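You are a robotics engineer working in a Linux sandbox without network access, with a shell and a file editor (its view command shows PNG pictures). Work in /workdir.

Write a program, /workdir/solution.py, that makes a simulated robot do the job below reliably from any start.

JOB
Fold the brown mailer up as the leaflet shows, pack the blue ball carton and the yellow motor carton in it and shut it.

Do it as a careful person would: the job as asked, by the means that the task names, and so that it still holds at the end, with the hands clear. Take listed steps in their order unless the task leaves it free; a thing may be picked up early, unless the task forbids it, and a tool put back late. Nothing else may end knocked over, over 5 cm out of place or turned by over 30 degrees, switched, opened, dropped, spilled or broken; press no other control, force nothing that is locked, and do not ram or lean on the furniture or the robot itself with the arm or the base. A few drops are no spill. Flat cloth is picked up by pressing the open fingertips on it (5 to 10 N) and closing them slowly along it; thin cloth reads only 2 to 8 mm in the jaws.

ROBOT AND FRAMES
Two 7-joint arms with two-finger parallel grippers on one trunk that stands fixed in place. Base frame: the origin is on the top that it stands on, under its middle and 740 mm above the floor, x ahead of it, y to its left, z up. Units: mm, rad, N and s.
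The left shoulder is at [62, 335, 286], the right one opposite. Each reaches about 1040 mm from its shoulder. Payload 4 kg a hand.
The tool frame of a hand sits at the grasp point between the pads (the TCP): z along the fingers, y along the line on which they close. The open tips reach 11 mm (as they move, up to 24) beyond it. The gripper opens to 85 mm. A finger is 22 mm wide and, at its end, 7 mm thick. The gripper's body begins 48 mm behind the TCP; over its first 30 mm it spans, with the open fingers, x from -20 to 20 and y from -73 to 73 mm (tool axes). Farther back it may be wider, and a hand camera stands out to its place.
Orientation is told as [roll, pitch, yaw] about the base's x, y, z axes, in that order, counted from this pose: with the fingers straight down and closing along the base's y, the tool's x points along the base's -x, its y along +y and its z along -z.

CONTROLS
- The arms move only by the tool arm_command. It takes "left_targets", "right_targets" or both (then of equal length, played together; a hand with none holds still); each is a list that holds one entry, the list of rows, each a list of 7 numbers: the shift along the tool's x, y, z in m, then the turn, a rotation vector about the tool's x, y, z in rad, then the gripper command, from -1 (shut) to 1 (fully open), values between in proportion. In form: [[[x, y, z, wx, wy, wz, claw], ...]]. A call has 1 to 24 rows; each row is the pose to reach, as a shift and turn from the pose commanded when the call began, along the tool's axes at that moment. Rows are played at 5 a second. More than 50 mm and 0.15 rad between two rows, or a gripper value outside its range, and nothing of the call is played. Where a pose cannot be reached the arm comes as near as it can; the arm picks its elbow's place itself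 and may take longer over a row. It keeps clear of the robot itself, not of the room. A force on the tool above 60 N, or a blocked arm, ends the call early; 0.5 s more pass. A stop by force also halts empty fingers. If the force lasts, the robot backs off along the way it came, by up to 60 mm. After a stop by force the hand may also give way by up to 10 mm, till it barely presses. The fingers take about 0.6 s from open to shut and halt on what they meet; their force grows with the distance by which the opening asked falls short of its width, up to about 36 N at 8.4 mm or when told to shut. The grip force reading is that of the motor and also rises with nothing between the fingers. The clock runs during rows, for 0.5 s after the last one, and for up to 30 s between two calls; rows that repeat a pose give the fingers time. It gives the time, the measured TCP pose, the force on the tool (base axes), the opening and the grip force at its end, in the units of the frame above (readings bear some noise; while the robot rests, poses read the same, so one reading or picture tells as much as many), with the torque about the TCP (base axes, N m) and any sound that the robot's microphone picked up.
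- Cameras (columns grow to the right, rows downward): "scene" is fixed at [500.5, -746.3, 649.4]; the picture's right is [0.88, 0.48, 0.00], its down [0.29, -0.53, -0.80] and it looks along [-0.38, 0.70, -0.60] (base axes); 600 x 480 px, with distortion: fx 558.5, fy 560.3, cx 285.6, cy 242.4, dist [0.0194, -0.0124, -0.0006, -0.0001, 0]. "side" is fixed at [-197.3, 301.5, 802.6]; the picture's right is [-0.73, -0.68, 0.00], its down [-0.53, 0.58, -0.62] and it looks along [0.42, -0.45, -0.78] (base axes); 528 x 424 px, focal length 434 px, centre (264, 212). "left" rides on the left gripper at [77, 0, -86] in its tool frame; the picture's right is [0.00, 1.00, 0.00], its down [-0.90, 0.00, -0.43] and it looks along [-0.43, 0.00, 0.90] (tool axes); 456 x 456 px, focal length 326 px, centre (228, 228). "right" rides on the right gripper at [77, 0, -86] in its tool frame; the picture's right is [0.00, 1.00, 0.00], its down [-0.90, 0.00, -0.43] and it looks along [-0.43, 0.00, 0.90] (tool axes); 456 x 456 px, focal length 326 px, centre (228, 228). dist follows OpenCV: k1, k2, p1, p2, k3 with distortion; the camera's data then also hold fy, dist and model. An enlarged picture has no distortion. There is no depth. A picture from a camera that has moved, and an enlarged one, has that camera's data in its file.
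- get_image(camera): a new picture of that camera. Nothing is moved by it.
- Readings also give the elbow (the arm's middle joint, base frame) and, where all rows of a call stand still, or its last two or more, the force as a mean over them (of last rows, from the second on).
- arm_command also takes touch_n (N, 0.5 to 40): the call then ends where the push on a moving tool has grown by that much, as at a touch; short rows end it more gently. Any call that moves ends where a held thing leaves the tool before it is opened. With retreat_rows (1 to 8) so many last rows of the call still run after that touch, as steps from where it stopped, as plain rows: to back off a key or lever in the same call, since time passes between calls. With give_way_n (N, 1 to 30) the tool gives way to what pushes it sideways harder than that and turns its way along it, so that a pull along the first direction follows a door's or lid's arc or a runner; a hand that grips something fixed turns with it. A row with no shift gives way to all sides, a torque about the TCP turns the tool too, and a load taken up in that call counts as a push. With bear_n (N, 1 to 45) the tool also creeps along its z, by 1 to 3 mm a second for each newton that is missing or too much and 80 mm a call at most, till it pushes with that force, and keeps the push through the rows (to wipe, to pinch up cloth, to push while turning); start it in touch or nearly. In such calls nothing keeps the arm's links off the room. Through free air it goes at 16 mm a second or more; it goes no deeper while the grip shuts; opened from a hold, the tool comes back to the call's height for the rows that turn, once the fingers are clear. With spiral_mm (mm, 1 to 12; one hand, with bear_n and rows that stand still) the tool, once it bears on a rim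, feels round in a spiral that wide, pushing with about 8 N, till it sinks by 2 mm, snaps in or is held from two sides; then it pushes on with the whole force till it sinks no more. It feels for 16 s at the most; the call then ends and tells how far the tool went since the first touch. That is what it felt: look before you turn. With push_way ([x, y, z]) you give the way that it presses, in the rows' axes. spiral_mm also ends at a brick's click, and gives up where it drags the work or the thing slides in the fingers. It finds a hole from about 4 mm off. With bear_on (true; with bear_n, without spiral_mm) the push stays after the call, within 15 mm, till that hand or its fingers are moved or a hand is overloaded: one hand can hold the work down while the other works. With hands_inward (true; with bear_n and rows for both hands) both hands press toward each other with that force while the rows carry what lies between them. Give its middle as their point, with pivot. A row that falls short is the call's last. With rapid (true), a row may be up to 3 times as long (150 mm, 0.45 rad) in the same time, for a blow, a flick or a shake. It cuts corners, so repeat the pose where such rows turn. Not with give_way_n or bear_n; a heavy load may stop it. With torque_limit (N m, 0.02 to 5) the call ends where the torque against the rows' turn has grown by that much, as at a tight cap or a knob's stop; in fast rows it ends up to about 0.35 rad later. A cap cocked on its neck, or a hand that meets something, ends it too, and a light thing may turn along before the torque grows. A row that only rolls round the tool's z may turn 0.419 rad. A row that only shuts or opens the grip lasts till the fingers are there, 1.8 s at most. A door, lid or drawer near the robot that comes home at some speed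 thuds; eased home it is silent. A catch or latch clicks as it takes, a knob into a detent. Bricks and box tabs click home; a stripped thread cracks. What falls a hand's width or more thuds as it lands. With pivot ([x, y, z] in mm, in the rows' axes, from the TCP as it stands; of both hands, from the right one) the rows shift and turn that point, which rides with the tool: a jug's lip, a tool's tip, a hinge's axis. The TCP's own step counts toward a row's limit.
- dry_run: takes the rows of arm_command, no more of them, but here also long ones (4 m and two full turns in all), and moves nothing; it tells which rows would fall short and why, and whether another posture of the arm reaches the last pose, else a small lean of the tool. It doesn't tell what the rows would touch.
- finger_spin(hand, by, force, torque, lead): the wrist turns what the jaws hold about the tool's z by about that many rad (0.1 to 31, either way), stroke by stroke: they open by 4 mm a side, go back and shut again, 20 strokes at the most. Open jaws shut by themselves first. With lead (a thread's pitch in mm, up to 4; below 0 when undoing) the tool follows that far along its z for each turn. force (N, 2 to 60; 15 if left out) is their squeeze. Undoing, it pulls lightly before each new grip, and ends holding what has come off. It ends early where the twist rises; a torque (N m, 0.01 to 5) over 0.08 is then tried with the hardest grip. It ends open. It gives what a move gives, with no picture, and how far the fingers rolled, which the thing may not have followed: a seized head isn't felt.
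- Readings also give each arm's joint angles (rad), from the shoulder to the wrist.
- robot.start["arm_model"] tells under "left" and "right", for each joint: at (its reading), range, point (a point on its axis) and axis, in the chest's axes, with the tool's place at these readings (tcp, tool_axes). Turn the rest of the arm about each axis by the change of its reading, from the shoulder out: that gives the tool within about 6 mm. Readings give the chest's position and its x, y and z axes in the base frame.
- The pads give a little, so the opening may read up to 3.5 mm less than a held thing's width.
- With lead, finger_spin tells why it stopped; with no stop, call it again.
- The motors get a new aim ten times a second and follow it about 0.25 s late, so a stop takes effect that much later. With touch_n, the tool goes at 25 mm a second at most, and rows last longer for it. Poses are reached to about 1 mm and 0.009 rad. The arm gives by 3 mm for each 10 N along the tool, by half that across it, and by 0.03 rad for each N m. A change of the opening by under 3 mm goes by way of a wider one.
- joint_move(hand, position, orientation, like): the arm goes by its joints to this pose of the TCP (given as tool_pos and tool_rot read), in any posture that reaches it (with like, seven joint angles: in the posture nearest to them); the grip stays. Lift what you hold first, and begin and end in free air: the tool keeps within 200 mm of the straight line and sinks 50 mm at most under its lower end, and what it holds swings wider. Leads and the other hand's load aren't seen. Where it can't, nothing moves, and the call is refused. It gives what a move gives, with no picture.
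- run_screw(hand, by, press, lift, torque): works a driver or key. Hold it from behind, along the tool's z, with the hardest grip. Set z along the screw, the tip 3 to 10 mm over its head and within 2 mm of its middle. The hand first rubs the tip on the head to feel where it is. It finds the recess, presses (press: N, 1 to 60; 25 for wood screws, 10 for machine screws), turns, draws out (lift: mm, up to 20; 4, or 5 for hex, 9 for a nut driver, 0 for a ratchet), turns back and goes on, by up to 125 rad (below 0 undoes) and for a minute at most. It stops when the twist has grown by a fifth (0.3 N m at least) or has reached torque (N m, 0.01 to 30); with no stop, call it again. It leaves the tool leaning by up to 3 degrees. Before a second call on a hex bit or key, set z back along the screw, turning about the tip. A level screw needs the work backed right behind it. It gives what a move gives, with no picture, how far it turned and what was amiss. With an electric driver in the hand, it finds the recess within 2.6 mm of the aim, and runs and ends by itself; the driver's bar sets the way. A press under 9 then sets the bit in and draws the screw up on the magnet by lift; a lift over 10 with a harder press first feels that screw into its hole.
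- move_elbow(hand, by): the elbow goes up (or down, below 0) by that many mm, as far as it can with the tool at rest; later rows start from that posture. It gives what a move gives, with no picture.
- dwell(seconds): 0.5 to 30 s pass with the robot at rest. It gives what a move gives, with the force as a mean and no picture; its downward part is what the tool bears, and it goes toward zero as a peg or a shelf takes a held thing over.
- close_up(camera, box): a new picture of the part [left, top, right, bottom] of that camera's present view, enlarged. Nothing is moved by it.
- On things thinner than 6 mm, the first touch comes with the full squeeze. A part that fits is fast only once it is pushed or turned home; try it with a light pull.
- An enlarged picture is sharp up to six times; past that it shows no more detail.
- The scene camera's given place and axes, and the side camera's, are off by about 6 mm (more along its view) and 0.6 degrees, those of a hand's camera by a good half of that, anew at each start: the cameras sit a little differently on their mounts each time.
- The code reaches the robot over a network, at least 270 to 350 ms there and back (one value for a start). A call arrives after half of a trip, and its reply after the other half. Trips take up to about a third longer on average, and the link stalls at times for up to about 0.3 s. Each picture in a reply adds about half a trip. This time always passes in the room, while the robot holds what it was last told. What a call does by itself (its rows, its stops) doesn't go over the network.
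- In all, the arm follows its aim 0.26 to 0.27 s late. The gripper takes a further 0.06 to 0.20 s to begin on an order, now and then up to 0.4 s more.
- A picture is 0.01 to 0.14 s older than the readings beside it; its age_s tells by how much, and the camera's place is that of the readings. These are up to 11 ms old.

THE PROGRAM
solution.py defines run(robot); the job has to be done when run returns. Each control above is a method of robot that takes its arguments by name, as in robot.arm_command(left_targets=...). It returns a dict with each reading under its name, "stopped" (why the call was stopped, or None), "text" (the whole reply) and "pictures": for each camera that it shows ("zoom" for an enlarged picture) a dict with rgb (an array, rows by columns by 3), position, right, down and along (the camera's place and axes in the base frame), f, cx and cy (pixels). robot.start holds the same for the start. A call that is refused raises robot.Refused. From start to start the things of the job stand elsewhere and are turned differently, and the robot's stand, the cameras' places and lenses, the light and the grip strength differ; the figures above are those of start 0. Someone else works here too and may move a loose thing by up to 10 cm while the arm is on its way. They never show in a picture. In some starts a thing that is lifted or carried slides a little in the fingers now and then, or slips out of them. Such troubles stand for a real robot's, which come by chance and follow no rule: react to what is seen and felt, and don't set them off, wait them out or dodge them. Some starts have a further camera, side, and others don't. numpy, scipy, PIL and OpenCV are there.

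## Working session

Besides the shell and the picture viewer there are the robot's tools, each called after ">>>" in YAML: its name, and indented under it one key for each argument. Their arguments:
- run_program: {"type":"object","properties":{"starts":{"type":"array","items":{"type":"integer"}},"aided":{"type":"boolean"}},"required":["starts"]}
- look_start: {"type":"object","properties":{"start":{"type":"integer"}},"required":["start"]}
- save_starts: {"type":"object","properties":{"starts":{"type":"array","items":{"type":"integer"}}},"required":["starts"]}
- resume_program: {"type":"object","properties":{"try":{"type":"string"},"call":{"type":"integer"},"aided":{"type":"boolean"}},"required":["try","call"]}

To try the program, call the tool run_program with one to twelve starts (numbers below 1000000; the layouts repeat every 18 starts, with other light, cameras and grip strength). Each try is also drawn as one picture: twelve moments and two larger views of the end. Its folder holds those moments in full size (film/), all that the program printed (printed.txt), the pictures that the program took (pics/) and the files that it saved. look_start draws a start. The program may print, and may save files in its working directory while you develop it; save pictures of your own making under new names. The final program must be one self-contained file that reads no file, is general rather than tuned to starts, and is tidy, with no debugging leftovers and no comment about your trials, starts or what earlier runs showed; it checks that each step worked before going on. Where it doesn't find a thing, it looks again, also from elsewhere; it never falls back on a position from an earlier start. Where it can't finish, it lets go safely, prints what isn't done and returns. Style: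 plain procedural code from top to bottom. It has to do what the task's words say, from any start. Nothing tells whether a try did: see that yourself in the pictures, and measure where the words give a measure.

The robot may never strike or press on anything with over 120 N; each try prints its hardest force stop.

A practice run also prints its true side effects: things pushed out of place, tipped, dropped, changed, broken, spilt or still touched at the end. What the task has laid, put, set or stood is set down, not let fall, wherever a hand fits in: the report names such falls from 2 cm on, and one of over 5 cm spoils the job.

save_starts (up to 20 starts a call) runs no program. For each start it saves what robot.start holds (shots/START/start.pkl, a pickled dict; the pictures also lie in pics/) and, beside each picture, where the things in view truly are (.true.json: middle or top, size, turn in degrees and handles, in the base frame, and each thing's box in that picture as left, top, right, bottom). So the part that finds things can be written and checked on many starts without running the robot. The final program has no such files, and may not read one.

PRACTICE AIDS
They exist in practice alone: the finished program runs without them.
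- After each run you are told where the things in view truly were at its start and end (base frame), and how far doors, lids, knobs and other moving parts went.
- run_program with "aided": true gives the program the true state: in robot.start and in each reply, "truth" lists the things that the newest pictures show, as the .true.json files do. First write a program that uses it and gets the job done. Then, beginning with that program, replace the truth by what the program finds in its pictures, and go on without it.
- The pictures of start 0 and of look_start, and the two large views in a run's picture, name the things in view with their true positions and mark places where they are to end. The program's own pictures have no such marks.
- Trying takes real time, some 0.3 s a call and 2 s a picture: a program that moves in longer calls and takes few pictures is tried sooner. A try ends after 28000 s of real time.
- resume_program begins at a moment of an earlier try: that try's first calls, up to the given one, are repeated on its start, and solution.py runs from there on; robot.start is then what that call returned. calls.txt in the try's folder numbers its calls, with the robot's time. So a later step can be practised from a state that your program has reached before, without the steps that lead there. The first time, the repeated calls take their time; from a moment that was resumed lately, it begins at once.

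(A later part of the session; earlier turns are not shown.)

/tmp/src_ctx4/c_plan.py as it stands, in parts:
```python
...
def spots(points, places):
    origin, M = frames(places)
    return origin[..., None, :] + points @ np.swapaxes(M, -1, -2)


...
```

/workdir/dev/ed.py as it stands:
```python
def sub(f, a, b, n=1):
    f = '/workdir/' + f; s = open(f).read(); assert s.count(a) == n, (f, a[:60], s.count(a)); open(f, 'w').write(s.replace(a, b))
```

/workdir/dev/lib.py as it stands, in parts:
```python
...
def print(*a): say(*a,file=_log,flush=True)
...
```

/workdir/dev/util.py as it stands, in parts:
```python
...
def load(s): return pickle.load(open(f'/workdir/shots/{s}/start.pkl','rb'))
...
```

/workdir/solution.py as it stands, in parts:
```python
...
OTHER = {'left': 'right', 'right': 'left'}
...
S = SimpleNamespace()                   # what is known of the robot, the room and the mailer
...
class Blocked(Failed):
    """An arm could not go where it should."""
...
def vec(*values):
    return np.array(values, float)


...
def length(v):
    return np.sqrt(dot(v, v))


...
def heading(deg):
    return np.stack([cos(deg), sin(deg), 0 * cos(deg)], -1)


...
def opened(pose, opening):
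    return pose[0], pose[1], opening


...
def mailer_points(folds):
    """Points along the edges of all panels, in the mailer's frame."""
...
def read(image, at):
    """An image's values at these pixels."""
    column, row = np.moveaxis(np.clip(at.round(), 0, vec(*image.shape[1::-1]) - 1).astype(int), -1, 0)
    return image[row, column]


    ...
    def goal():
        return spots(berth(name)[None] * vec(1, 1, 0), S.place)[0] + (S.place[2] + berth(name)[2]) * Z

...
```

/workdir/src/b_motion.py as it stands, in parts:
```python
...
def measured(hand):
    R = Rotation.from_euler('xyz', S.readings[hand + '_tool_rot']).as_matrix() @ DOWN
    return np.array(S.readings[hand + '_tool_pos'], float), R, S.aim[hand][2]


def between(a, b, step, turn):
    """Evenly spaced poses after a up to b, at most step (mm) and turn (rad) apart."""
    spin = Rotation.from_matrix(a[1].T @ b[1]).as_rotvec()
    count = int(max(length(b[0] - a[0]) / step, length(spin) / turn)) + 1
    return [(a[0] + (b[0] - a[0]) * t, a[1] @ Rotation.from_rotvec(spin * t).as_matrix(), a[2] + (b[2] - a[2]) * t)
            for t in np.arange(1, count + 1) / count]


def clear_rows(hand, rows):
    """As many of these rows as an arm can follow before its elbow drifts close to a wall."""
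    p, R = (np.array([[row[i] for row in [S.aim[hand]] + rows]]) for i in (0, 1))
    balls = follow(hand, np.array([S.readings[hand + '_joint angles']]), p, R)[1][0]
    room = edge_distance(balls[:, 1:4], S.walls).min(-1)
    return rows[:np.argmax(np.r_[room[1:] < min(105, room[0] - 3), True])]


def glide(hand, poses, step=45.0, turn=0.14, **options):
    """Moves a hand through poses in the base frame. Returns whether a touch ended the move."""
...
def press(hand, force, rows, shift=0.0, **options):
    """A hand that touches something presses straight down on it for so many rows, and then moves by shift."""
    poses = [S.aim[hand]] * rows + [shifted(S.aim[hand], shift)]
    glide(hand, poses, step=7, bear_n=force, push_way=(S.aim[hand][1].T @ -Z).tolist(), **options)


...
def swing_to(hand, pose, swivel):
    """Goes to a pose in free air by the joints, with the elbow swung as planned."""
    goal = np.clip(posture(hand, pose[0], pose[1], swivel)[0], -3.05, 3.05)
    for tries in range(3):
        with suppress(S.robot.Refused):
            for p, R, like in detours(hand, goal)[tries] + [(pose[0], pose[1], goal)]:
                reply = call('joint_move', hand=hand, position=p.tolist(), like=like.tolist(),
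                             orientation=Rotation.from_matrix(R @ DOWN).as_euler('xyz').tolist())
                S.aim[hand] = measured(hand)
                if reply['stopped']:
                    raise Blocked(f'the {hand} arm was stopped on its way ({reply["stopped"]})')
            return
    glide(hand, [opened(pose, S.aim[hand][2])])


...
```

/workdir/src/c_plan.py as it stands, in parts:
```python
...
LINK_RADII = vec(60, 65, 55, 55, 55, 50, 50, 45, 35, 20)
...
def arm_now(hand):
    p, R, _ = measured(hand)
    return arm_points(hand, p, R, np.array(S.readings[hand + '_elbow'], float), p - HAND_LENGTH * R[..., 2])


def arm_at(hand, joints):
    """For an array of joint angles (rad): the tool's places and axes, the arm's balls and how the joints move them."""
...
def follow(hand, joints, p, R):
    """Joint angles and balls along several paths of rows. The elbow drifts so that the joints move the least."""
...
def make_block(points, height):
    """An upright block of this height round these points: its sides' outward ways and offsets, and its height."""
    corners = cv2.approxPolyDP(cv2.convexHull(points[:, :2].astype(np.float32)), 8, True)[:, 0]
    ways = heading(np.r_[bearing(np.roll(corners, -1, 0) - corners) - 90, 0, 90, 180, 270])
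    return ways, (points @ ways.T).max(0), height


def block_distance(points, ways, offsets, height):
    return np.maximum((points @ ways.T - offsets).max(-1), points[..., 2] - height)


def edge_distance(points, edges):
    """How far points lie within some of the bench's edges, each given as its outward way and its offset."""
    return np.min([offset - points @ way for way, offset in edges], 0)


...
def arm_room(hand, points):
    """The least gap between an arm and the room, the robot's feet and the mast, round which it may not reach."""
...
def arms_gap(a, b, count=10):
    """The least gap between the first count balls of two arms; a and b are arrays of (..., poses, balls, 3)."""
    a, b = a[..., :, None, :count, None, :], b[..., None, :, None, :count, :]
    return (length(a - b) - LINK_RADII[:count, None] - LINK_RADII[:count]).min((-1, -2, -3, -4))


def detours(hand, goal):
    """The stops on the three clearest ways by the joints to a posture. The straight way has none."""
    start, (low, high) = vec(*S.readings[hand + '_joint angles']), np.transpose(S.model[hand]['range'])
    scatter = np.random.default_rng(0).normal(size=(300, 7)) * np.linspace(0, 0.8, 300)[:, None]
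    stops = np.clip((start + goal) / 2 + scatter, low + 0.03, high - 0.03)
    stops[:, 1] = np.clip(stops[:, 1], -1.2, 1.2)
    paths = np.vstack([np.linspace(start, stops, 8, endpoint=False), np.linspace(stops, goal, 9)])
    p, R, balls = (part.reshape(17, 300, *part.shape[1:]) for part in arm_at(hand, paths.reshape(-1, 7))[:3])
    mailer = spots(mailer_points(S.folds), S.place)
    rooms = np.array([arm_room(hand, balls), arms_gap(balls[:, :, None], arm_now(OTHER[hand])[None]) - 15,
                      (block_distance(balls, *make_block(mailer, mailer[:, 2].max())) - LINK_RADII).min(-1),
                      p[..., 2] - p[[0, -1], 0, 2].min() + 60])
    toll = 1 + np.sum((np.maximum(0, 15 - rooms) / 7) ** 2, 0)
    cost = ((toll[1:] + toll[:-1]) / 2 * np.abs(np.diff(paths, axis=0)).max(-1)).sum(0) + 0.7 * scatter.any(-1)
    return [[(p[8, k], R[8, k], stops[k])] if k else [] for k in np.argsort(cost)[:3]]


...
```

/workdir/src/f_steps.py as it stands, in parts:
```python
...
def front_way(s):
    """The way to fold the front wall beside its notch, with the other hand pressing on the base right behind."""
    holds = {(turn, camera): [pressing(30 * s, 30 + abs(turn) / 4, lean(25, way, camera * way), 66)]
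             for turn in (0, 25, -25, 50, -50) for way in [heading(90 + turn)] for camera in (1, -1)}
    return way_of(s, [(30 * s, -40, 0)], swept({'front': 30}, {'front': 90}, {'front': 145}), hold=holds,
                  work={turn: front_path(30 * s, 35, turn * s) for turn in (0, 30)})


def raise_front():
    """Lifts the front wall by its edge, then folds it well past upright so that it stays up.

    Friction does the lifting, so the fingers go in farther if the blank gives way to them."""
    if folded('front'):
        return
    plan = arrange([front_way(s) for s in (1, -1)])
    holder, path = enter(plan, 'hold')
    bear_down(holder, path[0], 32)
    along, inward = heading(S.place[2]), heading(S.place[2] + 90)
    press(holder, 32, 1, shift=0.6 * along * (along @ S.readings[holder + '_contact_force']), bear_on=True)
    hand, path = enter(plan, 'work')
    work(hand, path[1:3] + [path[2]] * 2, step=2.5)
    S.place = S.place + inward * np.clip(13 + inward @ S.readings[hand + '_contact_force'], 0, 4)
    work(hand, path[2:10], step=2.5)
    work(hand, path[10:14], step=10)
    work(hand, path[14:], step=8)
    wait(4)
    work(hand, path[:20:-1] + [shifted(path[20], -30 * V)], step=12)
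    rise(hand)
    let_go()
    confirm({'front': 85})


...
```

```bash
cd /workdir && cat > /tmp/e.py <<'EOF'
import sys; sys.path.insert(0,'dev')
from ed import sub
sub('src/f_steps.py', '''    along, inward = heading(S.place[2]), heading(S.place[2] + 90)
    press(holder, 32, 1, shift=0.6 * along * (along @ S.readings[holder + '_contact_force']), bear_on=True)
''', '''    inward = heading(S.place[2] + 90)
    for _ in range(2):
        excess = (S.readings[holder + '_contact_force'] - 6.5 * inward) * vec(1, 1, 0)
        press(holder, 32, 1, shift=0.6 * excess, bear_on=True)
''')
sub('src/f_steps.py', '''    Friction does the lifting, so the fingers go in farther if the blank gives way to them."""''',
'''    Friction does the lifting, so the holding hand draws the blank towards the lifting fingers, and these go in farther
    if it gives way to them."""''')
sub('src/f_steps.py', '''camera * way), 66)]''', '''camera * way), 70)]''')
sub('src/c_plan.py', '''    mailer = spots(mailer_points(S.folds), S.place)
    rooms = np.array([arm_room(hand, balls), arms_gap(balls[:, :, None], arm_now(OTHER[hand])[None]) - 15,
                      (block_distance(balls, *make_block(mailer, mailer[:, 2].max())) - LINK_RADII).min(-1),
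                      p[..., 2] - p[[0, -1], 0, 2].min() + 60])
''', '''    mailer = spots(mailer_points(S.folds), S.place)
    rooms = np.array([arm_room(hand, balls), arms_gap(balls[:, :, None], arm_now(OTHER[hand])[None]) - 15,
                      (block_distance(balls, *make_block(mailer, mailer[:, 2].max())) - LINK_RADII).min(-1),
                      p[..., 2] - p[[0, -1], 0, 2].min() + 60, 200 - length(p - by_way_of(p[0], p[8], p[16]))])
''')
sub('src/c_plan.py', '''    paths = np.vstack([np.linspace(start, stops, 8, endpoint=False), np.linspace(stops, goal, 9)])
''', '''    paths = by_way_of(start, stops, goal)
''')
sub('src/c_plan.py', '''def detours(hand, goal):''', '''def by_way_of(start, stops, goal):
    """Seventeen points on each of the ways that go straight from start to a stop and straight on to goal."""
    return np.vstack([np.linspace(start, stops, 8, endpoint=False), np.linspace(stops, goal, 9)])


def detours(hand, goal):''')
sub('src/b_motion.py', '''def clear_rows(hand, rows):
    """As many of these rows as an arm can follow before its elbow drifts close to a wall."""
    p, R = (np.array([[row[i] for row in [S.aim[hand]] + rows]]) for i in (0, 1))
    balls = follow(hand, np.array([S.readings[hand + '_joint angles']]), p, R)[1][0]
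    room = edge_distance(balls[:, 1:4], S.walls).min(-1)
''', '''def arm_along(hand, rows):
    """The balls that stand for an arm, as it is now and as it will follow these rows."""
    p, R = (np.array([[row[i] for row in [S.aim[hand]] + rows]]) for i in (0, 1))
    return follow(hand, np.array([S.readings[hand + '_joint angles']]), p, R)[1][0]


def clear_rows(hand, rows):
    """As many of these rows as an arm can follow before its elbow drifts close to a wall."""
    room = edge_distance(arm_along(hand, rows)[:, 1:4], S.walls).min(-1)
''')
sub('src/b_motion.py', '''            return
    glide(hand, [opened(pose, S.aim[hand][2])])''', '''            return
    if arms_gap(arm_along(hand, between(S.aim[hand], pose, 45, 0.14)), arm_now(OTHER[hand])[None]) < 0:
        raise Blocked(f'the other arm is in the way of the {hand} one')
    glide(hand, [opened(pose, S.aim[hand][2])])''')
EOF
python3 /tmp/e.py; sh dev/build.sh; cat > /tmp/q.py <<'EOF'
import pickle,sys
exec(open('/workdir/solution.py').read())
np.set_printoptions(suppress=True,precision=1,linewidth=200)
d=pickle.load(open('/workdir/runs/062_start47/look003.pkl','rb')); vars(S).update(d['S']); S.readings=d['readings']
hand='right'; goal=vec(-0.3,0.3,0,1.4,0,1.4,0); start=vec(*S.readings['right_joint angles'])
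def show(stop):
    q=by_way_of(start,stop[None],goal)[:,0]; p,R,balls,_=arm_at(hand,q)
    print(stop, p[8].round(), 'bulge',length(p-by_way_of(p[0],p[8][None],p[16])[:,0]).max().round(), 'room',arm_room(hand,balls).min().round(),'gap',arms_gap(balls,arm_now('left')[None]).round(), 'low',p[:,2].min().round())
print(start, measured('right')[0], measured('left')[0], S.readings['left_elbow'])
show(vec(1,-0.9,0.4,1.4,-1.4,2,-0.4)); show((start+goal)/2)
for r in detours(hand,goal): show(r[0][2]) if r else print('straight')
EOF
python3 /tmp/q.py
```

```text
[ 2.  -0.  -0.5  1.6 -0.   1.5 -2.6] [-186.1 -157.9  380.5] [ -49.3 -175.9  298.7] [76.2, 187.1, 682.1]
[ 1.  -0.9  0.4  1.4 -1.4  2.  -0.4] [-167. -348.  764.] bulge 312.0 room 33.0 gap 41.0 low 338.0
[ 0.9  0.1 -0.2  1.5 -0.   1.5 -1.3] [229.   5. 367.] bulge 100.0 room -36.0 gap -69.0 low 338.0
[ 0.5 -0.7  0.3  0.7 -0.7  2.  -2.1] [  -2. -286.  820.] bulge 196.0 room 24.0 gap 14.0 low 338.0
[ 0.6 -0.2 -0.2  0.5 -0.2  1.4 -1.5] [212. -35. 974.] bulge 202.0 room -37.0 gap 12.0 low 338.0
[ 0.4 -0.4  0.2  1.1 -1.1  1.4 -2.3] [170. -80. 899.] bulge 170.0 room -43.0 gap -5.0 low 338.0
```

```bash
cd /workdir && ls && wc -l src/*.py solution.py && cat dev/build.sh && awk 'length>120' solution.py | wc -l && ls runs 2>/dev/null | tail -5
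```

```text
__pycache__
dev
pics
runs
shots
solution.py
src
start0
   211 src/a_base.py
   132 src/b_motion.py
   368 src/c_plan.py
   175 src/d1_views.py
   189 src/d2_fit.py
   207 src/d3_look.py
   187 src/e_hold.py
   407 src/f_steps.py
   145 src/g_pack.py
    71 src/h_run.py
  2092 solution.py
  4184 total
#!/bin/sh
cd /workdir; cat src/*.py "$@" > solution.py; python3 -m py_compile solution.py
0
062_start1033
062_start1036
062_start1037
062_start47
062_start99
```

```bash
cd /workdir && cat src/f_steps.py
```

```text
# ---------------------------------------------------------------- the walls

def lifting(u, deg, overlap):
    """Upright shut fingers with their narrow side against the edge of the front wall as it rises."""
    radius = 60.5 - overlap
    return tips(vec(u, -54 - radius * cos(deg), radius * sin(deg) - 0.5), lean(0, -V, -V), 0.0, CORNER)


def ploughing(u, f, deg, radius, tilt=38.0, turn=0.0):
    """Leaning shut fingers under the front wall (f = -1) or the back wall (f = 1) as it is folded by deg."""
    way = f * cos(turn) * V + sin(turn) * U
    return tips(swung(vec(u, 54 * f, CARD / 2), f * V, deg, radius), lean(tilt, way, way), 0.0, CORNER)


def front_path(u, tilt, turn):
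    """The fingers go down beside the front wall's edge, lift it, leave it and then push from under it."""
    edge = ((-0.7, -4.5), (-0.7, 9.5), (5, 9.5), (12, 9.5), (22, 9), (30, 8.5), (45, 7), (60, 5.5), (70, 4),
            (70, -12), (15, -25))
    under = [(12, 80)] + [(deg, 50) for deg in range(18, 147, 8)]
    return ([shifted(lifting(u, 0, -9.5), 9 * Z)] + [lifting(u, deg, overlap) for deg, overlap in edge]
            + [ploughing(u, -1, deg, radius, tilt, turn) for deg, radius in under])


def front_way(s):
    """The way to fold the front wall beside its notch, with the other hand pressing on the base right behind."""
    holds = {(turn, camera): [pressing(30 * s, 30 + abs(turn) / 4, lean(25, way, camera * way), 70)]
             for turn in (0, 25, -25, 50, -50) for way in [heading(90 + turn)] for camera in (1, -1)}
    return way_of(s, [(30 * s, -40, 0)], swept({'front': 30}, {'front': 90}, {'front': 145}), hold=holds,
                  work={turn: front_path(30 * s, 35, turn * s) for turn in (0, 30)})


def raise_front():
    """Lifts the front wall by its edge, then folds it well past upright so that it stays up.

    Friction does the lifting, so the holding hand draws the blank towards the lifting fingers, and these go in farther
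    if it gives way to them."""
    if folded('front'):
        return
    plan = arrange([front_way(s) for s in (1, -1)])
    holder, path = enter(plan, 'hold')
    bear_down(holder, path[0], 32)
    inward = heading(S.place[2] + 90)
    for _ in range(2):
        excess = (S.readings[holder + '_contact_force'] - 6.5 * inward) * vec(1, 1, 0)
        press(holder, 32, 1, shift=0.6 * excess, bear_on=True)
    hand, path = enter(plan, 'work')
    work(hand, path[1:3] + [path[2]] * 2, step=2.5)
    S.place = S.place + inward * np.clip(13 + inward @ S.readings[hand + '_contact_force'], 0, 4)
    work(hand, path[2:10], step=2.5)
    work(hand, path[10:14], step=10)
    work(hand, path[14:], step=8)
    wait(4)
    work(hand, path[:20:-1] + [shifted(path[20], -30 * V)], step=12)
    rise(hand)
    let_go()
    confirm({'front': 85})


def back_path(s, turn):
    """The fingers go in under the lid, raise it with the back wall and slide down to push on the wall itself."""
    R = ploughing(0, 1, 0, 0, turn=turn)[1]
    spiral = ((20, 15, 198), (20, 30, 195), (20, 45, 192), (0, 60, 188), (0, 80, 175), (-20, 95, 150), (-20, 98, 120),
              (-20, 98, 80), (-20, 100, 50), (-20, 115, 50), (-20, 130, 52), (-20, 138, 54), (-20, 142, 54))
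    return ([tips(vec(22 * s, v, z), R, 0.0, CORNER) for v, z in ((305, 30), (254, 16))]
            + [ploughing(u * s, 1, deg, radius, turn=turn) for u, deg, radius in spiral])


def tipping(key, s):
    """From a pinch on the front wall a hand tips the blank, lays it down again and opens to press on the base."""
    (u, tilt, camera), grip = key, GRIPS[key]
    return [grip, tilted(grip, 0, 14), tilted(grip, 25 * s, 14), tilted(grip, 0, 14), grip, opened(grip, 14),
            pressing(u, -37, lean(tilt / 2, U, camera * U), 50)]


def back_way(s):
    """The way to fold the back wall while the other hand presses on a side wall, after tipping the blank if need be.

    Tipping lets the lid stray to the lower side, so it needs more room there."""
    rising = swept({'back': 15}, {'back': 60}, {'back': 150})
    moving = np.vstack([rising, rising - 16 * s * U, grid((100 * s, 160 * s, 222 * s), (-55, 55), [50])])
    holds = {(turn, camera): [pressing(-150 * s, -10, lean(38, way, rot(Z, camera) @ way))]
             for turn in (0, 30) for way in [-s * cos(turn) * U - sin(turn) * V] for camera in (0, 90, -90)}
    way = way_of(s, [(-150 * s, -10, 0), (0, 54, 0)], moving, work={turn: back_path(s, turn * s) for turn in (0, 25)},
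                 hold_side=holds)
    if S.folds['back'] < 20:
        way.parts['hold'] = {key: tipping(key, s) for key in GRIPS if abs(key[0]) < 50}
    return way


def lift_lid(plan):
    """Gets a finger under the lid and creases the back wall.

    The finger stays there, or the lid's weight would tip the blank over."""
    holder, hold = plan.hand['hold'], plan.path['hold']
    hold_front(plan)
    work(holder, hold[1:3], step=10)
    check_pinch(holder)
    hand, path = enter(plan, 'work')
    work(hand, path[1:2], step=15)
    work(holder, hold[3:], step=10, turn=0.08)
    bear_down(holder, hold[-1], 18)
    work(hand, path[2:9], step=12)
    wait(3)
    work(hand, path[7:3:-1] + [shifted(path[4], -12 * Z)], step=20)
    let_go(80)
    S.holder = hand
    confirm({'back': 48})


def raise_back():
    """Folds the back wall well past upright, once more if it does not then stay upright."""
    for _ in range(3):
        if S.folds['back'] > 87:
            return
        plan = arrange([back_way(s) for s in (1, -1)])
        if 'hold' in plan.path:
            lift_lid(plan)
        else:
            let_go()
        holder, path = enter(plan, 'hold_side')
        bear_down(holder, path[0], 25)
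        hand, path = (plan.hand['work'], plan.path['work']) if 'hold' in plan.path else enter(plan, 'work')
        work(hand, path[4:], step=12)
        press(hand, 15, 10)
        depth = S.aim[hand][0][2] - 5.3
        for force in (25, 33, 33, 33, 38, 38, 42, 42):
            if S.aim[hand][0][2] > depth:
                press(hand, force, 7)
        wait(2)
        work(hand, path[:9:-1] + [shifted(path[10], 90 * V)], step=12)
        rise(hand)
        let_go()
        S.folds.update({('back ear', 1): -25, ('back ear', -1): -25})
        confirm({'back': 88, 'front': 70})


def sweeping(s, f, crease, radius, gain, deg):
    """Leaning shut fingers on the outer face of an ear or wing with an upright crease, as it is folded by deg."""
    turn = -5 + min(deg, 150) * gain
    way = s * cos(turn) * U - f * sin(turn) * V
    R, face = lean(38, way, way), s * sin(deg) * U + f * cos(deg) * V
    point = crease + radius * (s * cos(deg) * U - f * sin(deg) * V) + face * (CARD / 2 + 6.3 * abs(face @ R[:, 1]))
    return tips(point, R, 0.0, CORNER)


def sweep_path(s, f, crease, radius, gain, most):
    """The fingers come in from the side, behind an ear or wing, and take it round its crease."""
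    arc = [sweeping(s, f, crease, radius, gain, deg) for deg in np.linspace(0, most, 13)]
    behind = shifted(arc[0], 32 * f * V)
    return [shifted(behind, 60 * s * U), behind] + arc


def sweep(hand, path, s, seconds):
    """Folds an ear or wing far past square, so that it springs back to square, and leaves it."""
    work(hand, path[:2], step=25)
    work(hand, path[2:], step=9)
    wait(seconds)
    work(hand, [path[12], path[10], path[8], shifted(path[8], 70 * s * U)], step=20)


def ear_paths(s):
    return (sweep_path(s, 1, vec(90.2 * s, 54, 28), 33, 0.28, 165),
            sweep_path(s, -1, vec(90.2 * s, -54, 28), 33, 0.16, 150))


def fold_ears():
    """Folds in the two ears of one side, if there is a side whose wall lies flat and whose ears stand out."""
    sides = [s for s in (1, -1)
             if S.folds['outer', s] < 15 and min(S.folds['back ear', s], S.folds['front ear', s]) < 72]
    if not sides:
        return
    plan = arrange([way_of(s, work={0: sum(ear_paths(s), [])}, hold=grips_opposite(s)) for s in sides])
    hold_front(plan)
    hand, _ = enter(plan, 'work')
    for path in ear_paths(plan.side):
        sweep(hand, path, plan.side, 2)
    rise(hand)
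    confirm({('back ear', plan.side): 86, ('front ear', plan.side): 82})


def nudge_path(u, turn):
    """A push that sets the back wall upright, so that its ears lie low enough for a side wall to go over them."""
    arc = [ploughing(u, 1, deg, 50, turn=turn) for deg in (70, 95, 80)]
    away = shifted(arc[0], 90 * V)
    return [away, shifted(arc[0], 10 * V)] + arc[1:] + [away]


def side_pose(s, point, opening, tilt, finger):
    """A hand at a side wall; point is the outer face of its inner finger (-1) or the pad of its outer finger (1)."""
    R = lean(tilt, s * U, -V)
    outward = np.sign(R[:, 1] @ (s * U))
    return tips(point, R, opening, outward * finger * (opening / 2 + 6.3 * (finger < 0)) * V)


def side_paths(s):
    """The paths that get under a side wall, raise it, crease its top down on the ears and roll the rest over them."""
    crease = vec(93 * s, -8, CARD / 2)
    under = [side_pose(s, vec(238 * s, -8, 25), 0, 25, -1), side_pose(s, vec(203 * s, -8, 12), 0, 38, -1)]
    rising = [side_pose(s, swung(crease, s * U, deg, radius), opening, 38, -1) for deg, radius, opening in
              ((25, 106, 0), (50, 104, 0), (70, 100, 0), (70, 100, 28), (70, 100, 55), (85, 98, 55))]
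    rolling = [side_pose(s, vec(u * s, -8, z), opening, tilt, 1) for u, z, opening, tilt in
               ((115, 52, 55, 38), (97, 44, 55, 38), (97, 54, 28, 34), (96, 46, 20, 22), (96, 38, 34, 14),
                (95, 30, 38, 0), (95, 20, 36, 0), (95, 13, 30, 0), (95, 12, 20, 0))]
    return under, rising, rolling


def raise_side(plan):
    """Tips the mailer to get a finger under a side wall, and raises that wall."""
    s, holder, grip = plan.side, S.holder, GRIPS[S.grip]
    under, rising, _ = side_paths(s)
    if 'nudge' in plan.path:
        hand, path = enter(plan, 'nudge')
        work(hand, path[1:2], step=25)
        work(hand, path[2:3], step=6)
        work(hand, path[3:4], step=2)
        work(hand, path[4:], step=20)
    hand, _ = enter(plan, 'work')
    work(holder, [tilted(grip, 12 * s)], step=10, turn=0.08)
    check_pinch(holder)
    work(hand, under[1:], step=15)
    work(holder, [grip], step=10, turn=0.08)
    work(hand, rising, step=11)
    S.folds['outer', s] = 82
    S.folds = match_mailer(views_of(spots(mailer_points(S.folds), S.place)), [('outer', s)]).folds
    if S.folds['outer', s] < 15:
        raise Failed('the side wall did not come up')


def squeeze_side(hand, grip):
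    """Shuts the fingers on a rolled side wall. If its tabs catch on the base, the hand eases up and shuts anew."""
    for height in (2, 7, 11):
        work(hand, [opened(shifted(grip, height * Z), opening) for opening in (20, 20, 12, 6, 0, 0)], step=3)
        if width(hand) < 13:
            return


def lock_side(hand, s):
    """Rolls a raised side wall over the ears, squeezes it, drags its tabs to their slots and presses them home."""
    rolling, grip, clicks = side_paths(s)[2], side_pose(s, vec(94.5 * s, -8, 12), 9, 0, 1), S.clicks
    S.folds.update({('outer', s): 50, ('top', s): 40, ('inner', s): 60})
    work(hand, rolling[:2], step=6)
    work(hand, rolling[2:4], step=2.5, turn=0.05)
    work(hand, rolling[4:6], step=4, turn=0.06)
    work(hand, rolling[6:], step=3)
    squeeze_side(hand, grip)
    work(hand, [opened(grip, 7)] * 3 + [opened(shifted(grip, -7 * Z), 7)], step=2)
    work(hand, [opened(grip, 7), opened(grip, 40)], step=4)
    over = tips(vec(88 * s, -8, 82), grip[1])
    work(hand, [opened(over, 40), over, over], step=20)
    for v in (0, 24, -20):
        top = shifted(over, v * V - 20 * Z)
        work(hand, [shifted(top, 9 * Z)], step=15)
        work(hand, [top], step=3)
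        press(hand, 20, 8)
        work(hand, [shifted(top, 15 * Z)], step=10)
        if S.clicks >= clicks + 2:
            break
    if S.clicks == clicks:
        raise Failed('the tabs of a side wall did not click home')
    rise(hand)


def roll_side():
    """Locks one side wall over its ears. A try that fails may push the ears out, so they are then folded anew."""
    fold_ears()
    ways = []
    for s in (s for s in (1, -1) if s not in S.locked):
        holds = {key: path + [tilted(path[0], 12 * s)] for key, path in grips_opposite(s).items()}
        ways.append(way_of(s, [(85 * s, 0, 0), (-93 * s, -20, 0)], grid((160 * s, 222 * s), (-55, 0, 55), [30]),
                           work={0: sum(side_paths(s), [])}, hold=holds))
        if not S.locked:
            ways[-1].parts['nudge'] = {turn: nudge_path(30 * s, turn * s) for turn in (0, 30, 55)}
    plan = arrange(ways)
    s = plan.side
    hold_front(plan)
    try:
        raise_side(plan)
        lock_side(plan.hand['work'], s)
    except Failed:
        S.folds.update({('front ear', s): 62, ('back ear', s): 62})
        raise
    S.folds.update({('top', s): 85, ('inner', s): 95, ('front ear', s): 90, ('back ear', s): 90})
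    confirm({('outer', s): 90})
    S.locked.append(s)


# ---------------------------------------------------------------- the lid

LID_HINGE = vec(0, 57.5, 62)
FLAP_HINGE = vec(0, 62, 166.3)


def wing_path(s):
    return sweep_path(s, 1, vec(82.5 * s, 61, 122), 36, 0.35, 172)


def lid_grip(u, height, tilt, camera):
    return tips(vec(u, FLAP_HINGE[1], height), lean(tilt, U, camera * U))


def over_lid(grip):
    """The open hand above the upright lid."""
    return opened(shifted(grip, (250 - grip[0][2]) * Z), 85)


def pinch_lid(plan, part):
    """Lowers the open fingers over the upright lid and shuts them on it. Returns the hand."""
    hand, (_, grip, *_) = enter(plan, part)
    if work(hand, [opened(grip, 85)], step=8, touch_n=12):
        raise Failed('the fingers came down on the flap')
    work(hand, [opened(grip, opening) for opening in (70, 55, 40, 28, 16, 8, 0, 0, 0)])
    check_pinch(hand)
    return hand


def fold_wing():
    """One hand holds the lid by its top while the other folds a wing."""
    ways = []
    for s in (s for s in (1, -1) if not folded(('wing', s))):
        grips = {(tilt, camera): lid_grip(0, 152, -s * tilt, camera) for tilt in (0, 12) for camera in (1, -1)}
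        holds = {key: [over_lid(grip), grip] for key, grip in grips.items()}
        ways.append(way_of(s, work={0: wing_path(s)}, hold_lid=holds))
    if not ways:
        return
    plan = arrange(ways)
    let_go()
    S.holder = pinch_lid(plan, 'hold_lid')
    hand, path = enter(plan, 'work')
    sweep(hand, path, plan.side, 5)
    rise(hand)
    let_go(50)
    confirm({('wing', plan.side): 95})


def bending(camera, deg):
    """The pinch on the flap with the flap bent forward by deg."""
    (p, R, _), T = lid_grip(0, 175, 0, camera), rot(U, deg)
    return FLAP_HINGE + T @ (p - FLAP_HINGE), T @ R, 0.0


def bend_flap(plan):
    """Creases the flap so that it stays bent forward by about 40 degrees."""
    hand, path = pinch_lid(plan, 'bend'), plan.path['bend']
    S.folds['flap'] = 15
    work(hand, path[2:], step=10, turn=0.09)
    wait(5)
    check_pinch(hand)
    S.folds['flap'] = 40
    work(hand, [path[7], path[6], path[5], opened(path[5], 30)], step=10, turn=0.09)
    work(hand, [opened(shifted(path[5], -70 * path[5][1][:, 2]), 30)], step=15)


def on_lid(deg, along):
    """A point of the lid once it has come down by deg from upright, and the way that its outer face looks."""
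    return LID_HINGE + along * (cos(deg) * Z - sin(deg) * V), cos(deg) * V + sin(deg) * Z


def touching(point, face, finger, opening, tilt, camera):
    """An open hand whose front (-1) or rear (1) fingertip touches the card at point."""
    R = lean(tilt, -V, camera * U)
    offset = vec(0, finger * np.sign(R[1, 1]) * (opening / 2 + 3.15), -3.15)
    return tips(point + (CARD / 2 + 3.15) * face, R, opening, offset)


def tuck_path(camera):
    """The front finger leads the flap's edge in behind the front wall; then the rear finger takes the lid down."""
    path = []
    for lid, flap, along, opening, tilt in (
            (-6, 15, 45, 30, 15), (-2, 42, 45, 30, 15), (14, 46, 44, 35, 15), (30, 50, 42, 45, 15),
            (42, 60, 39, 45, 22), (47, 75, 37, 45, 30), (48, 95, 35, 45, 32), (49, 114, 34, 45, 32),
            (57, 114, 34, 45, 31), (64, 114, 34, 45, 30)):
        point, face = on_lid(lid + flap, along)
        path.append(touching(point - LID_HINGE + on_lid(lid, 104.3)[0], face, -1, opening, tilt, camera))
    return path + [touching(*on_lid(lid, along), 1, opening, tilt, camera) for lid, along, opening, tilt in
                   ((68, 63, 45, 20), (71, 62, 70, 10), (80, 62, 72, 8), (90, 62, 72, 8), (94, 62, 72, 8))]


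def shut_lid():
    """With one finger behind the mailer, the other hand bends the flap, tucks it in and presses the lid down."""
    if S.folds['lid'] > 84 and S.folds['flap'] > 70:
        return
    backs = {turn: ploughing(0, 1, 84, 34, 45, turn) for turn in (0, 30, -30)}
    plan = arrange([way_of(
        on_bench=grid((-93, 93), (-54, 54), [0]),
        bend={camera: [over_lid(bending(camera, 0))] + [bending(camera, deg) for deg in range(0, 71, 10)]
              for camera in (1, -1)},
        tuck={camera: tuck_path(camera) for camera in (1, -1)},
        hold_back={turn: [shifted(pose, 45 * V), pose] for turn, pose in backs.items()})])
    let_go()
    holder, path = enter(plan, 'hold_back')
    S.holder = holder
    work(holder, [shifted(path[1], 8 * V)], step=15)
    work(holder, path[1:], step=3)
    if S.folds['flap'] < 34:
        bend_flap(plan)
    hand, path = enter(plan, 'tuck')
    for pose in path[1:]:
        work(hand, [pose], step=6, turn=0.07)
    wait(5)
    work(hand, [shifted(path[-1], 60 * Z)], step=8)
    rise(hand)
    work(holder, plan.path['hold_back'][:1], step=15)
    let_go()
    S.folds['flap'] = 90
    confirm({'lid': 91}, 10)
```

```bash
cd /workdir && cp -r src /tmp/src_063 && sh dev/build.sh dev/aid.py dev/two.py && cat dev/aid.py dev/two.py && cat src/b_motion.py
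```

```text
# ================================================================ development overlay
import pickle, time, sys, traceback
np.set_printoptions(suppress=True, precision=1, linewidth=220)
_log = open('log.txt', 'w'); _T = {}; _N = [0, time.time(), 0]; _call = call
def log(*a): print(*a, file=_log, flush=True)
_NAMES = {'front wall': 'front', 'back wall': 'back', 'lid': 'lid', 'tuck flap': 'flap'}
for _w, _s in (('right', 1), ('left', -1)):
    for _a, _b in (('front ear',) * 2, ('back ear',) * 2, ('outer wall', 'outer'), ('wall top', 'top'), ('inner wall', 'inner'), ('lid wing', 'wing')):
        _NAMES[f'{_w} {_a}'] = (_b, _s)
def _note(r):
    for t in r.get('truth') or []: _T[t['name'].replace('brown mailer ', '')] = t
def _short(k): return k if isinstance(k, str) else '+-'[k[1] < 0] + ''.join(w[0] for w in k[0].split())
def true_folds(): return {k: _T[n]['now'] for n, k in _NAMES.items() if n in _T}
def true_place():
    t = _T.get('brown mailer'); return None if t is None else vec(*t['centre'][:2], t['yaw'])
def state():
    if 'brown mailer' not in _T: return ''
    t = _T['brown mailer']
    return ' '.join(f'{_short(k)}={a:.0f}' for k, a in true_folds().items() if abs(a) >= 2) + f' @{t["centre"][0]:.0f},{t["centre"][1]:.0f},{t["yaw"]:.0f}' + (f' tilt{t["tilt"]}' if t['tilt'] else '')
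def call(control, **kw):
    try: r = _call(control, **kw)
    except S.robot.Refused as e:
        _N[0] += 1; log(f'#{_N[0]} REFUSED {control} {kw.get("hand")} {str(e)[:300]}'); raise
    _N[0] += 1; _note(r)
    h = kw.get('hand') or ('left' if 'left_targets' in kw else 'right' if 'right_targets' in kw else None)
    who = [f.name for f in traceback.extract_stack()[-7:-1] if f.name not in ('glide', 'work', '<module>', 'run', 'persist', '_persist')]
    line = f'#{_N[0]} {time.time()-_N[1]:.0f}/{S.readings["time_s"]:.0f} {control[:5]} {">".join(who[-3:])}'
    if h and hasattr(S, 'place'):
        p, R, _ = unplaced(measured(h)); M = frames(S.place)[1]
        line += f' {h[0]} tip{(p + R[:, 2] * tip_length(width(h))).round().astype(int)} F{M.T @ S.readings[h + "_contact_force"]} w{width(h)} q{np.array(S.readings[h + "_joint angles"])}'
    o = getattr(S, 'holder', None)
    if o and o != h and not getattr(S, 'grip', None):
        p, R, _ = unplaced(measured(o)); M = frames(S.place)[1]
        line += f' HOLD {o[0]} {(p + R[:, 2] * tip_length(width(o)))} F{M.T @ S.readings[o + "_contact_force"]} w{width(o)} q{np.array(S.readings[o + "_joint angles"]).round(2).tolist()}'
    extra = [l[:260] for l in r['text'].split('\n') if l and not l.startswith(('left_', 'right_', 'time_s', 'chest', 'left joints', 'right joints', 'stopped in', 'hardest press', 'stops so far'))]
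    if control not in ('get_image', 'close_up'): log(line, state(), (r.get('stopped') or '')[:90], extra or '')
    return r
def keep(tag, views, **more):
    _N[2] += 1
    views = [{**vars(v), 'rgb': cv2.imencode('.png', v.rgb)[1]} for v in views]
    views = [{k: x for k, x in v.items() if k in ('name', 'rgb', 'eye', 'R', 'focal', 'centre', 'dist', 'balls')} for v in views]
    pickle.dump(dict(tag=tag, views=views, truth=dict(_T), true_folds=true_folds(), true_place=true_place(), n=_N[0],
                     readings={k: v for k, v in S.readings.items() if k not in ('pictures', 'truth', 'text')},
                     S={k: v for k, v in vars(S).items() if k not in ('robot', 'readings', 'views', 'room')}, **more), open(f'look{_N[2]:03}.pkl', 'wb'))
_choose = choose
def choose(ways, places, effort):
    t = time.time(); plans = p = _choose(ways, places, effort)
    log(f'  choose {len(places)} {time.time()-t:.1f}s', p.place, 'side', p.side, f'margin {p.margin:.0f} score {p.score:.0f}', p.hand, p.key, {k: float(v) for k, v in p.swivel.items()})
    return plans
_detours = detours
def detours(hand, goal):
    r = _detours(hand, goal)
    if r[0]: log('  detour', hand, vec(*S.readings[hand + '_joint angles']), r[0][0][2], goal, r[0][0][0].round())
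    return r
def report(tag): print(f'#{_N[0]} t{S.readings["time_s"]:.0f} {tag}', end='; '); log('==', tag, f'rt={time.time()-_N[1]:.0f}', state())
_begin, _persist, _match, _look, _map, _find, _search, _back_off = begin, persist, match_mailer, look, map_bench, find_carton, search, back_off
CHEAT = False
def begin(robot): _note(robot.start); _begin(robot)
def persist(step, *a):
    try: _persist(step, *a)
    except Failed: raise
    except Exception:
        log(traceback.format_exc()); raise
    report(step.__name__)
    pickle.dump({k: v for k, v in vars(S).items() if k not in ('robot', 'readings')}, open(f'state{_N[0]:03}.pkl', 'wb'))
def back_off():
    log('!! back_off', repr(sys.exc_info()[1])); _back_off()
def _errors(place, folds):
    tf = true_folds(); bad = {_short(k): f'{folds.get(k, 0):.0f}/{a:.0f}' for k, a in tf.items() if abs(folds.get(k, 0) - a) > 6}
    return wrap(place - true_place()), bad
def match_mailer(views, unsure):
    t = time.time(); keep(traceback.extract_stack()[-4].name, views, unsure=list(unsure)); r = _match(views, unsure)
    log(f'  look{_N[2]:03} {[v.name[:2] for v in views]} {r.good}/{r.count} doubt {r.doubt:.1f} {time.time()-t:.1f}s', *(_errors(r.place, r.folds) if _T else ()))
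    return r
def look(unsure=(), quick=False):
    try: _look(unsure, quick)
    except Failed:
        if not (_T and CHEAT): raise
        log('  MISS failed'); print('MISS', end='; '); S.place = true_place(); S.folds.update(true_folds())
    if _T:
        e, _ = _errors(S.place, S.folds); tf = true_folds()
        if apart(e, 0 * e) > 7 or any(abs(S.folds.get(k, 0) - tf.get(k, 0)) > 20 for k in unsure if k in tf):
            log('  MISS', e); print('MISS', end='; ')
            if CHEAT: S.place = true_place(); S.folds.update(tf)
def map_bench(views):
    keep('survey', views); _map(views)
    log('  room', [(round(float(bearing(w))), round(float(o))) for w, o in S.edges], len(S.walls), [(b[2], b[1][-4:].round()) for b in S.blocks.values()], _errors(S.place, {}) if _T else S.place)
    log('  mounts', {k: v.round(1).tolist() for k, v in S.mounts.items()})
_CN = {'blue': 'blue ball carton', 'yellow': 'yellow motor carton'}
def search(views, kind):
    r = _search(views, kind)
    if kind in _CN and len(views) < 12: keep('carton', views, kind=kind)
    t = _T.get(_CN.get(kind, 'brown mailer'))
    log(f'  search {kind} look{_N[2]:03}', len(views), r and f'{r.place} {r.good}/{r.count} doubt {r.doubt:.1f}', t and (t['centre'], t['yaw'], t['tilt']))
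    return r
JOB = JOB[:2]

# ---------------------------------------------------------------- moving the arms

def call(control, **arguments):
    """Uses one of the robot's controls, and keeps its readings and the count of the clicks that it heard."""
    reply = getattr(S.robot, control)(**arguments)
    S.readings.update(reply)
    S.clicks += sum(line.count('click') for line in reply['text'].split('\n') if line.startswith('heard'))
    return reply


def width(hand):
    return S.readings[hand + '_grip_width']


def measured(hand):
    R = Rotation.from_euler('xyz', S.readings[hand + '_tool_rot']).as_matrix() @ DOWN
    return np.array(S.readings[hand + '_tool_pos'], float), R, S.aim[hand][2]


def between(a, b, step, turn):
    """Evenly spaced poses after a up to b, at most step (mm) and turn (rad) apart."""
    spin = Rotation.from_matrix(a[1].T @ b[1]).as_rotvec()
    count = int(max(length(b[0] - a[0]) / step, length(spin) / turn)) + 1
    return [(a[0] + (b[0] - a[0]) * t, a[1] @ Rotation.from_rotvec(spin * t).as_matrix(), a[2] + (b[2] - a[2]) * t)
            for t in np.arange(1, count + 1) / count]


def arm_along(hand, rows):
    """The balls that stand for an arm, as it is now and as it will follow these rows."""
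    p, R = (np.array([[row[i] for row in [S.aim[hand]] + rows]]) for i in (0, 1))
    return follow(hand, np.array([S.readings[hand + '_joint angles']]), p, R)[1][0]


def clear_rows(hand, rows):
    """As many of these rows as an arm can follow before its elbow drifts close to a wall."""
    room = edge_distance(arm_along(hand, rows)[:, 1:4], S.walls).min(-1)
    return rows[:np.argmax(np.r_[room[1:] < min(105, room[0] - 3), True])]


def glide(hand, poses, step=45.0, turn=0.14, **options):
    """Moves a hand through poses in the base frame. Returns whether a touch ended the move."""
    rows = []
    for pose in poses:
        rows += between(rows[-1] if rows else S.aim[hand], pose, step, turn)
    while rows:
        if len(clear_rows(hand, rows[:24])) < len(rows[:4]):
            call('move_elbow', hand=hand, by=100)
        part, (p, R, _) = clear_rows(hand, rows[:24]), S.aim[hand]
        if not part:
            raise Blocked(f'the {hand} elbow is too close to a wall')
        targets = [[*map(float, R.T @ (q - p) / 1000), *map(float, Rotation.from_matrix(R.T @ Q).as_rotvec()),
                    float(np.clip(opening / 42.5 - 1, -1, 1))] for q, Q, opening in part]
        stopped = call('arm_command', **{hand + '_targets': [targets]}, **options)['stopped'] or ''
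        S.aim[hand] = part[-1]
        now = measured(hand)
        astray = length(now[0] - part[-1][0]) > 22 or np.trace(now[1].T @ part[-1][1]) < 2.97
        if stopped or astray or 'bear_n' in options:
            S.aim[hand] = now
        if 'left the tool' in stopped:
            if hand == S.carrier:
                raise Failed('the carton has slipped out of the fingers')
            rest = rows[min(int(np.argmin([length(row[0] - now[0]) for row in part])) + 1, len(rows) - 1):]
            rows = between(now, rest[0], step, turn) + rest[1:]
        elif stopped and 'touch_n' in options:
            return True
        elif stopped or (astray and 'bear_n' not in options):
            raise Blocked(f'the {hand} hand did not get through' + (f' ({stopped})' if stopped else ''))
        else:
            rows = rows[len(part):]
    return False


def work(hand, poses, step=45.0, turn=0.14, **options):
    """Moves a hand through poses in the mailer's frame."""
    return glide(hand, [placed(pose) for pose in poses], step, turn, **options)


def press(hand, force, rows, shift=0.0, **options):
    """A hand that touches something presses straight down on it for so many rows, and then moves by shift."""
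    poses = [S.aim[hand]] * rows + [shifted(S.aim[hand], shift)]
    glide(hand, poses, step=7, bear_n=force, push_way=(S.aim[hand][1].T @ -Z).tolist(), **options)


def set_grip(hand, opening):
    glide(hand, [opened(S.aim[hand], opening)])


def wait(seconds):
    call('dwell', seconds=seconds)


def rise(hand):
    """Takes a hand straight up until it is above everything on the bench, or as far as that way is free."""
    if S.aim[hand][0][2] < CLEAR - 30:
        with suppress(Blocked):
            glide(hand, [above(S.aim[hand])])
        S.aim[hand] = measured(hand)


def swing_to(hand, pose, swivel):
    """Goes to a pose in free air by the joints, with the elbow swung as planned."""
    goal = np.clip(posture(hand, pose[0], pose[1], swivel)[0], -3.05, 3.05)
    for tries in range(3):
        with suppress(S.robot.Refused):
            for p, R, like in detours(hand, goal)[tries] + [(pose[0], pose[1], goal)]:
                reply = call('joint_move', hand=hand, position=p.tolist(), like=like.tolist(),
                             orientation=Rotation.from_matrix(R @ DOWN).as_euler('xyz').tolist())
                S.aim[hand] = measured(hand)
                if reply['stopped']:
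                    raise Blocked(f'the {hand} arm was stopped on its way ({reply["stopped"]})')
            return
    if arms_gap(arm_along(hand, between(S.aim[hand], pose, 45, 0.14)), arm_now(OTHER[hand])[None]) < 0:
        raise Blocked(f'the other arm is in the way of the {hand} one')
    glide(hand, [opened(pose, S.aim[hand][2])])


def travel(hand, pose, swivel=0.0):
    """Goes up, over everything and straight down to a pose in the base frame."""
    rise(hand)
    swing_to(hand, above(pose), swivel)
    if pose[0][2] < CLEAR or abs(pose[2] - S.aim[hand][2]) > 1:
        glide(hand, [opened(S.aim[hand], pose[2]), pose, pose])


def lead(hand, poses, step):
    """Moves a hand that holds something through many poses, and undoes the elbow's drift to one side on the way."""
    for first in range(0, len(poses), 3):
        glide(hand, poses[first:first + 3], step)
        p, R, _ = measured(hand)
        if length(S.readings[hand + '_elbow'] - posture(hand, p, R, 0.0)[1]) > 75:
            call('move_elbow', hand=hand, by=100)
```

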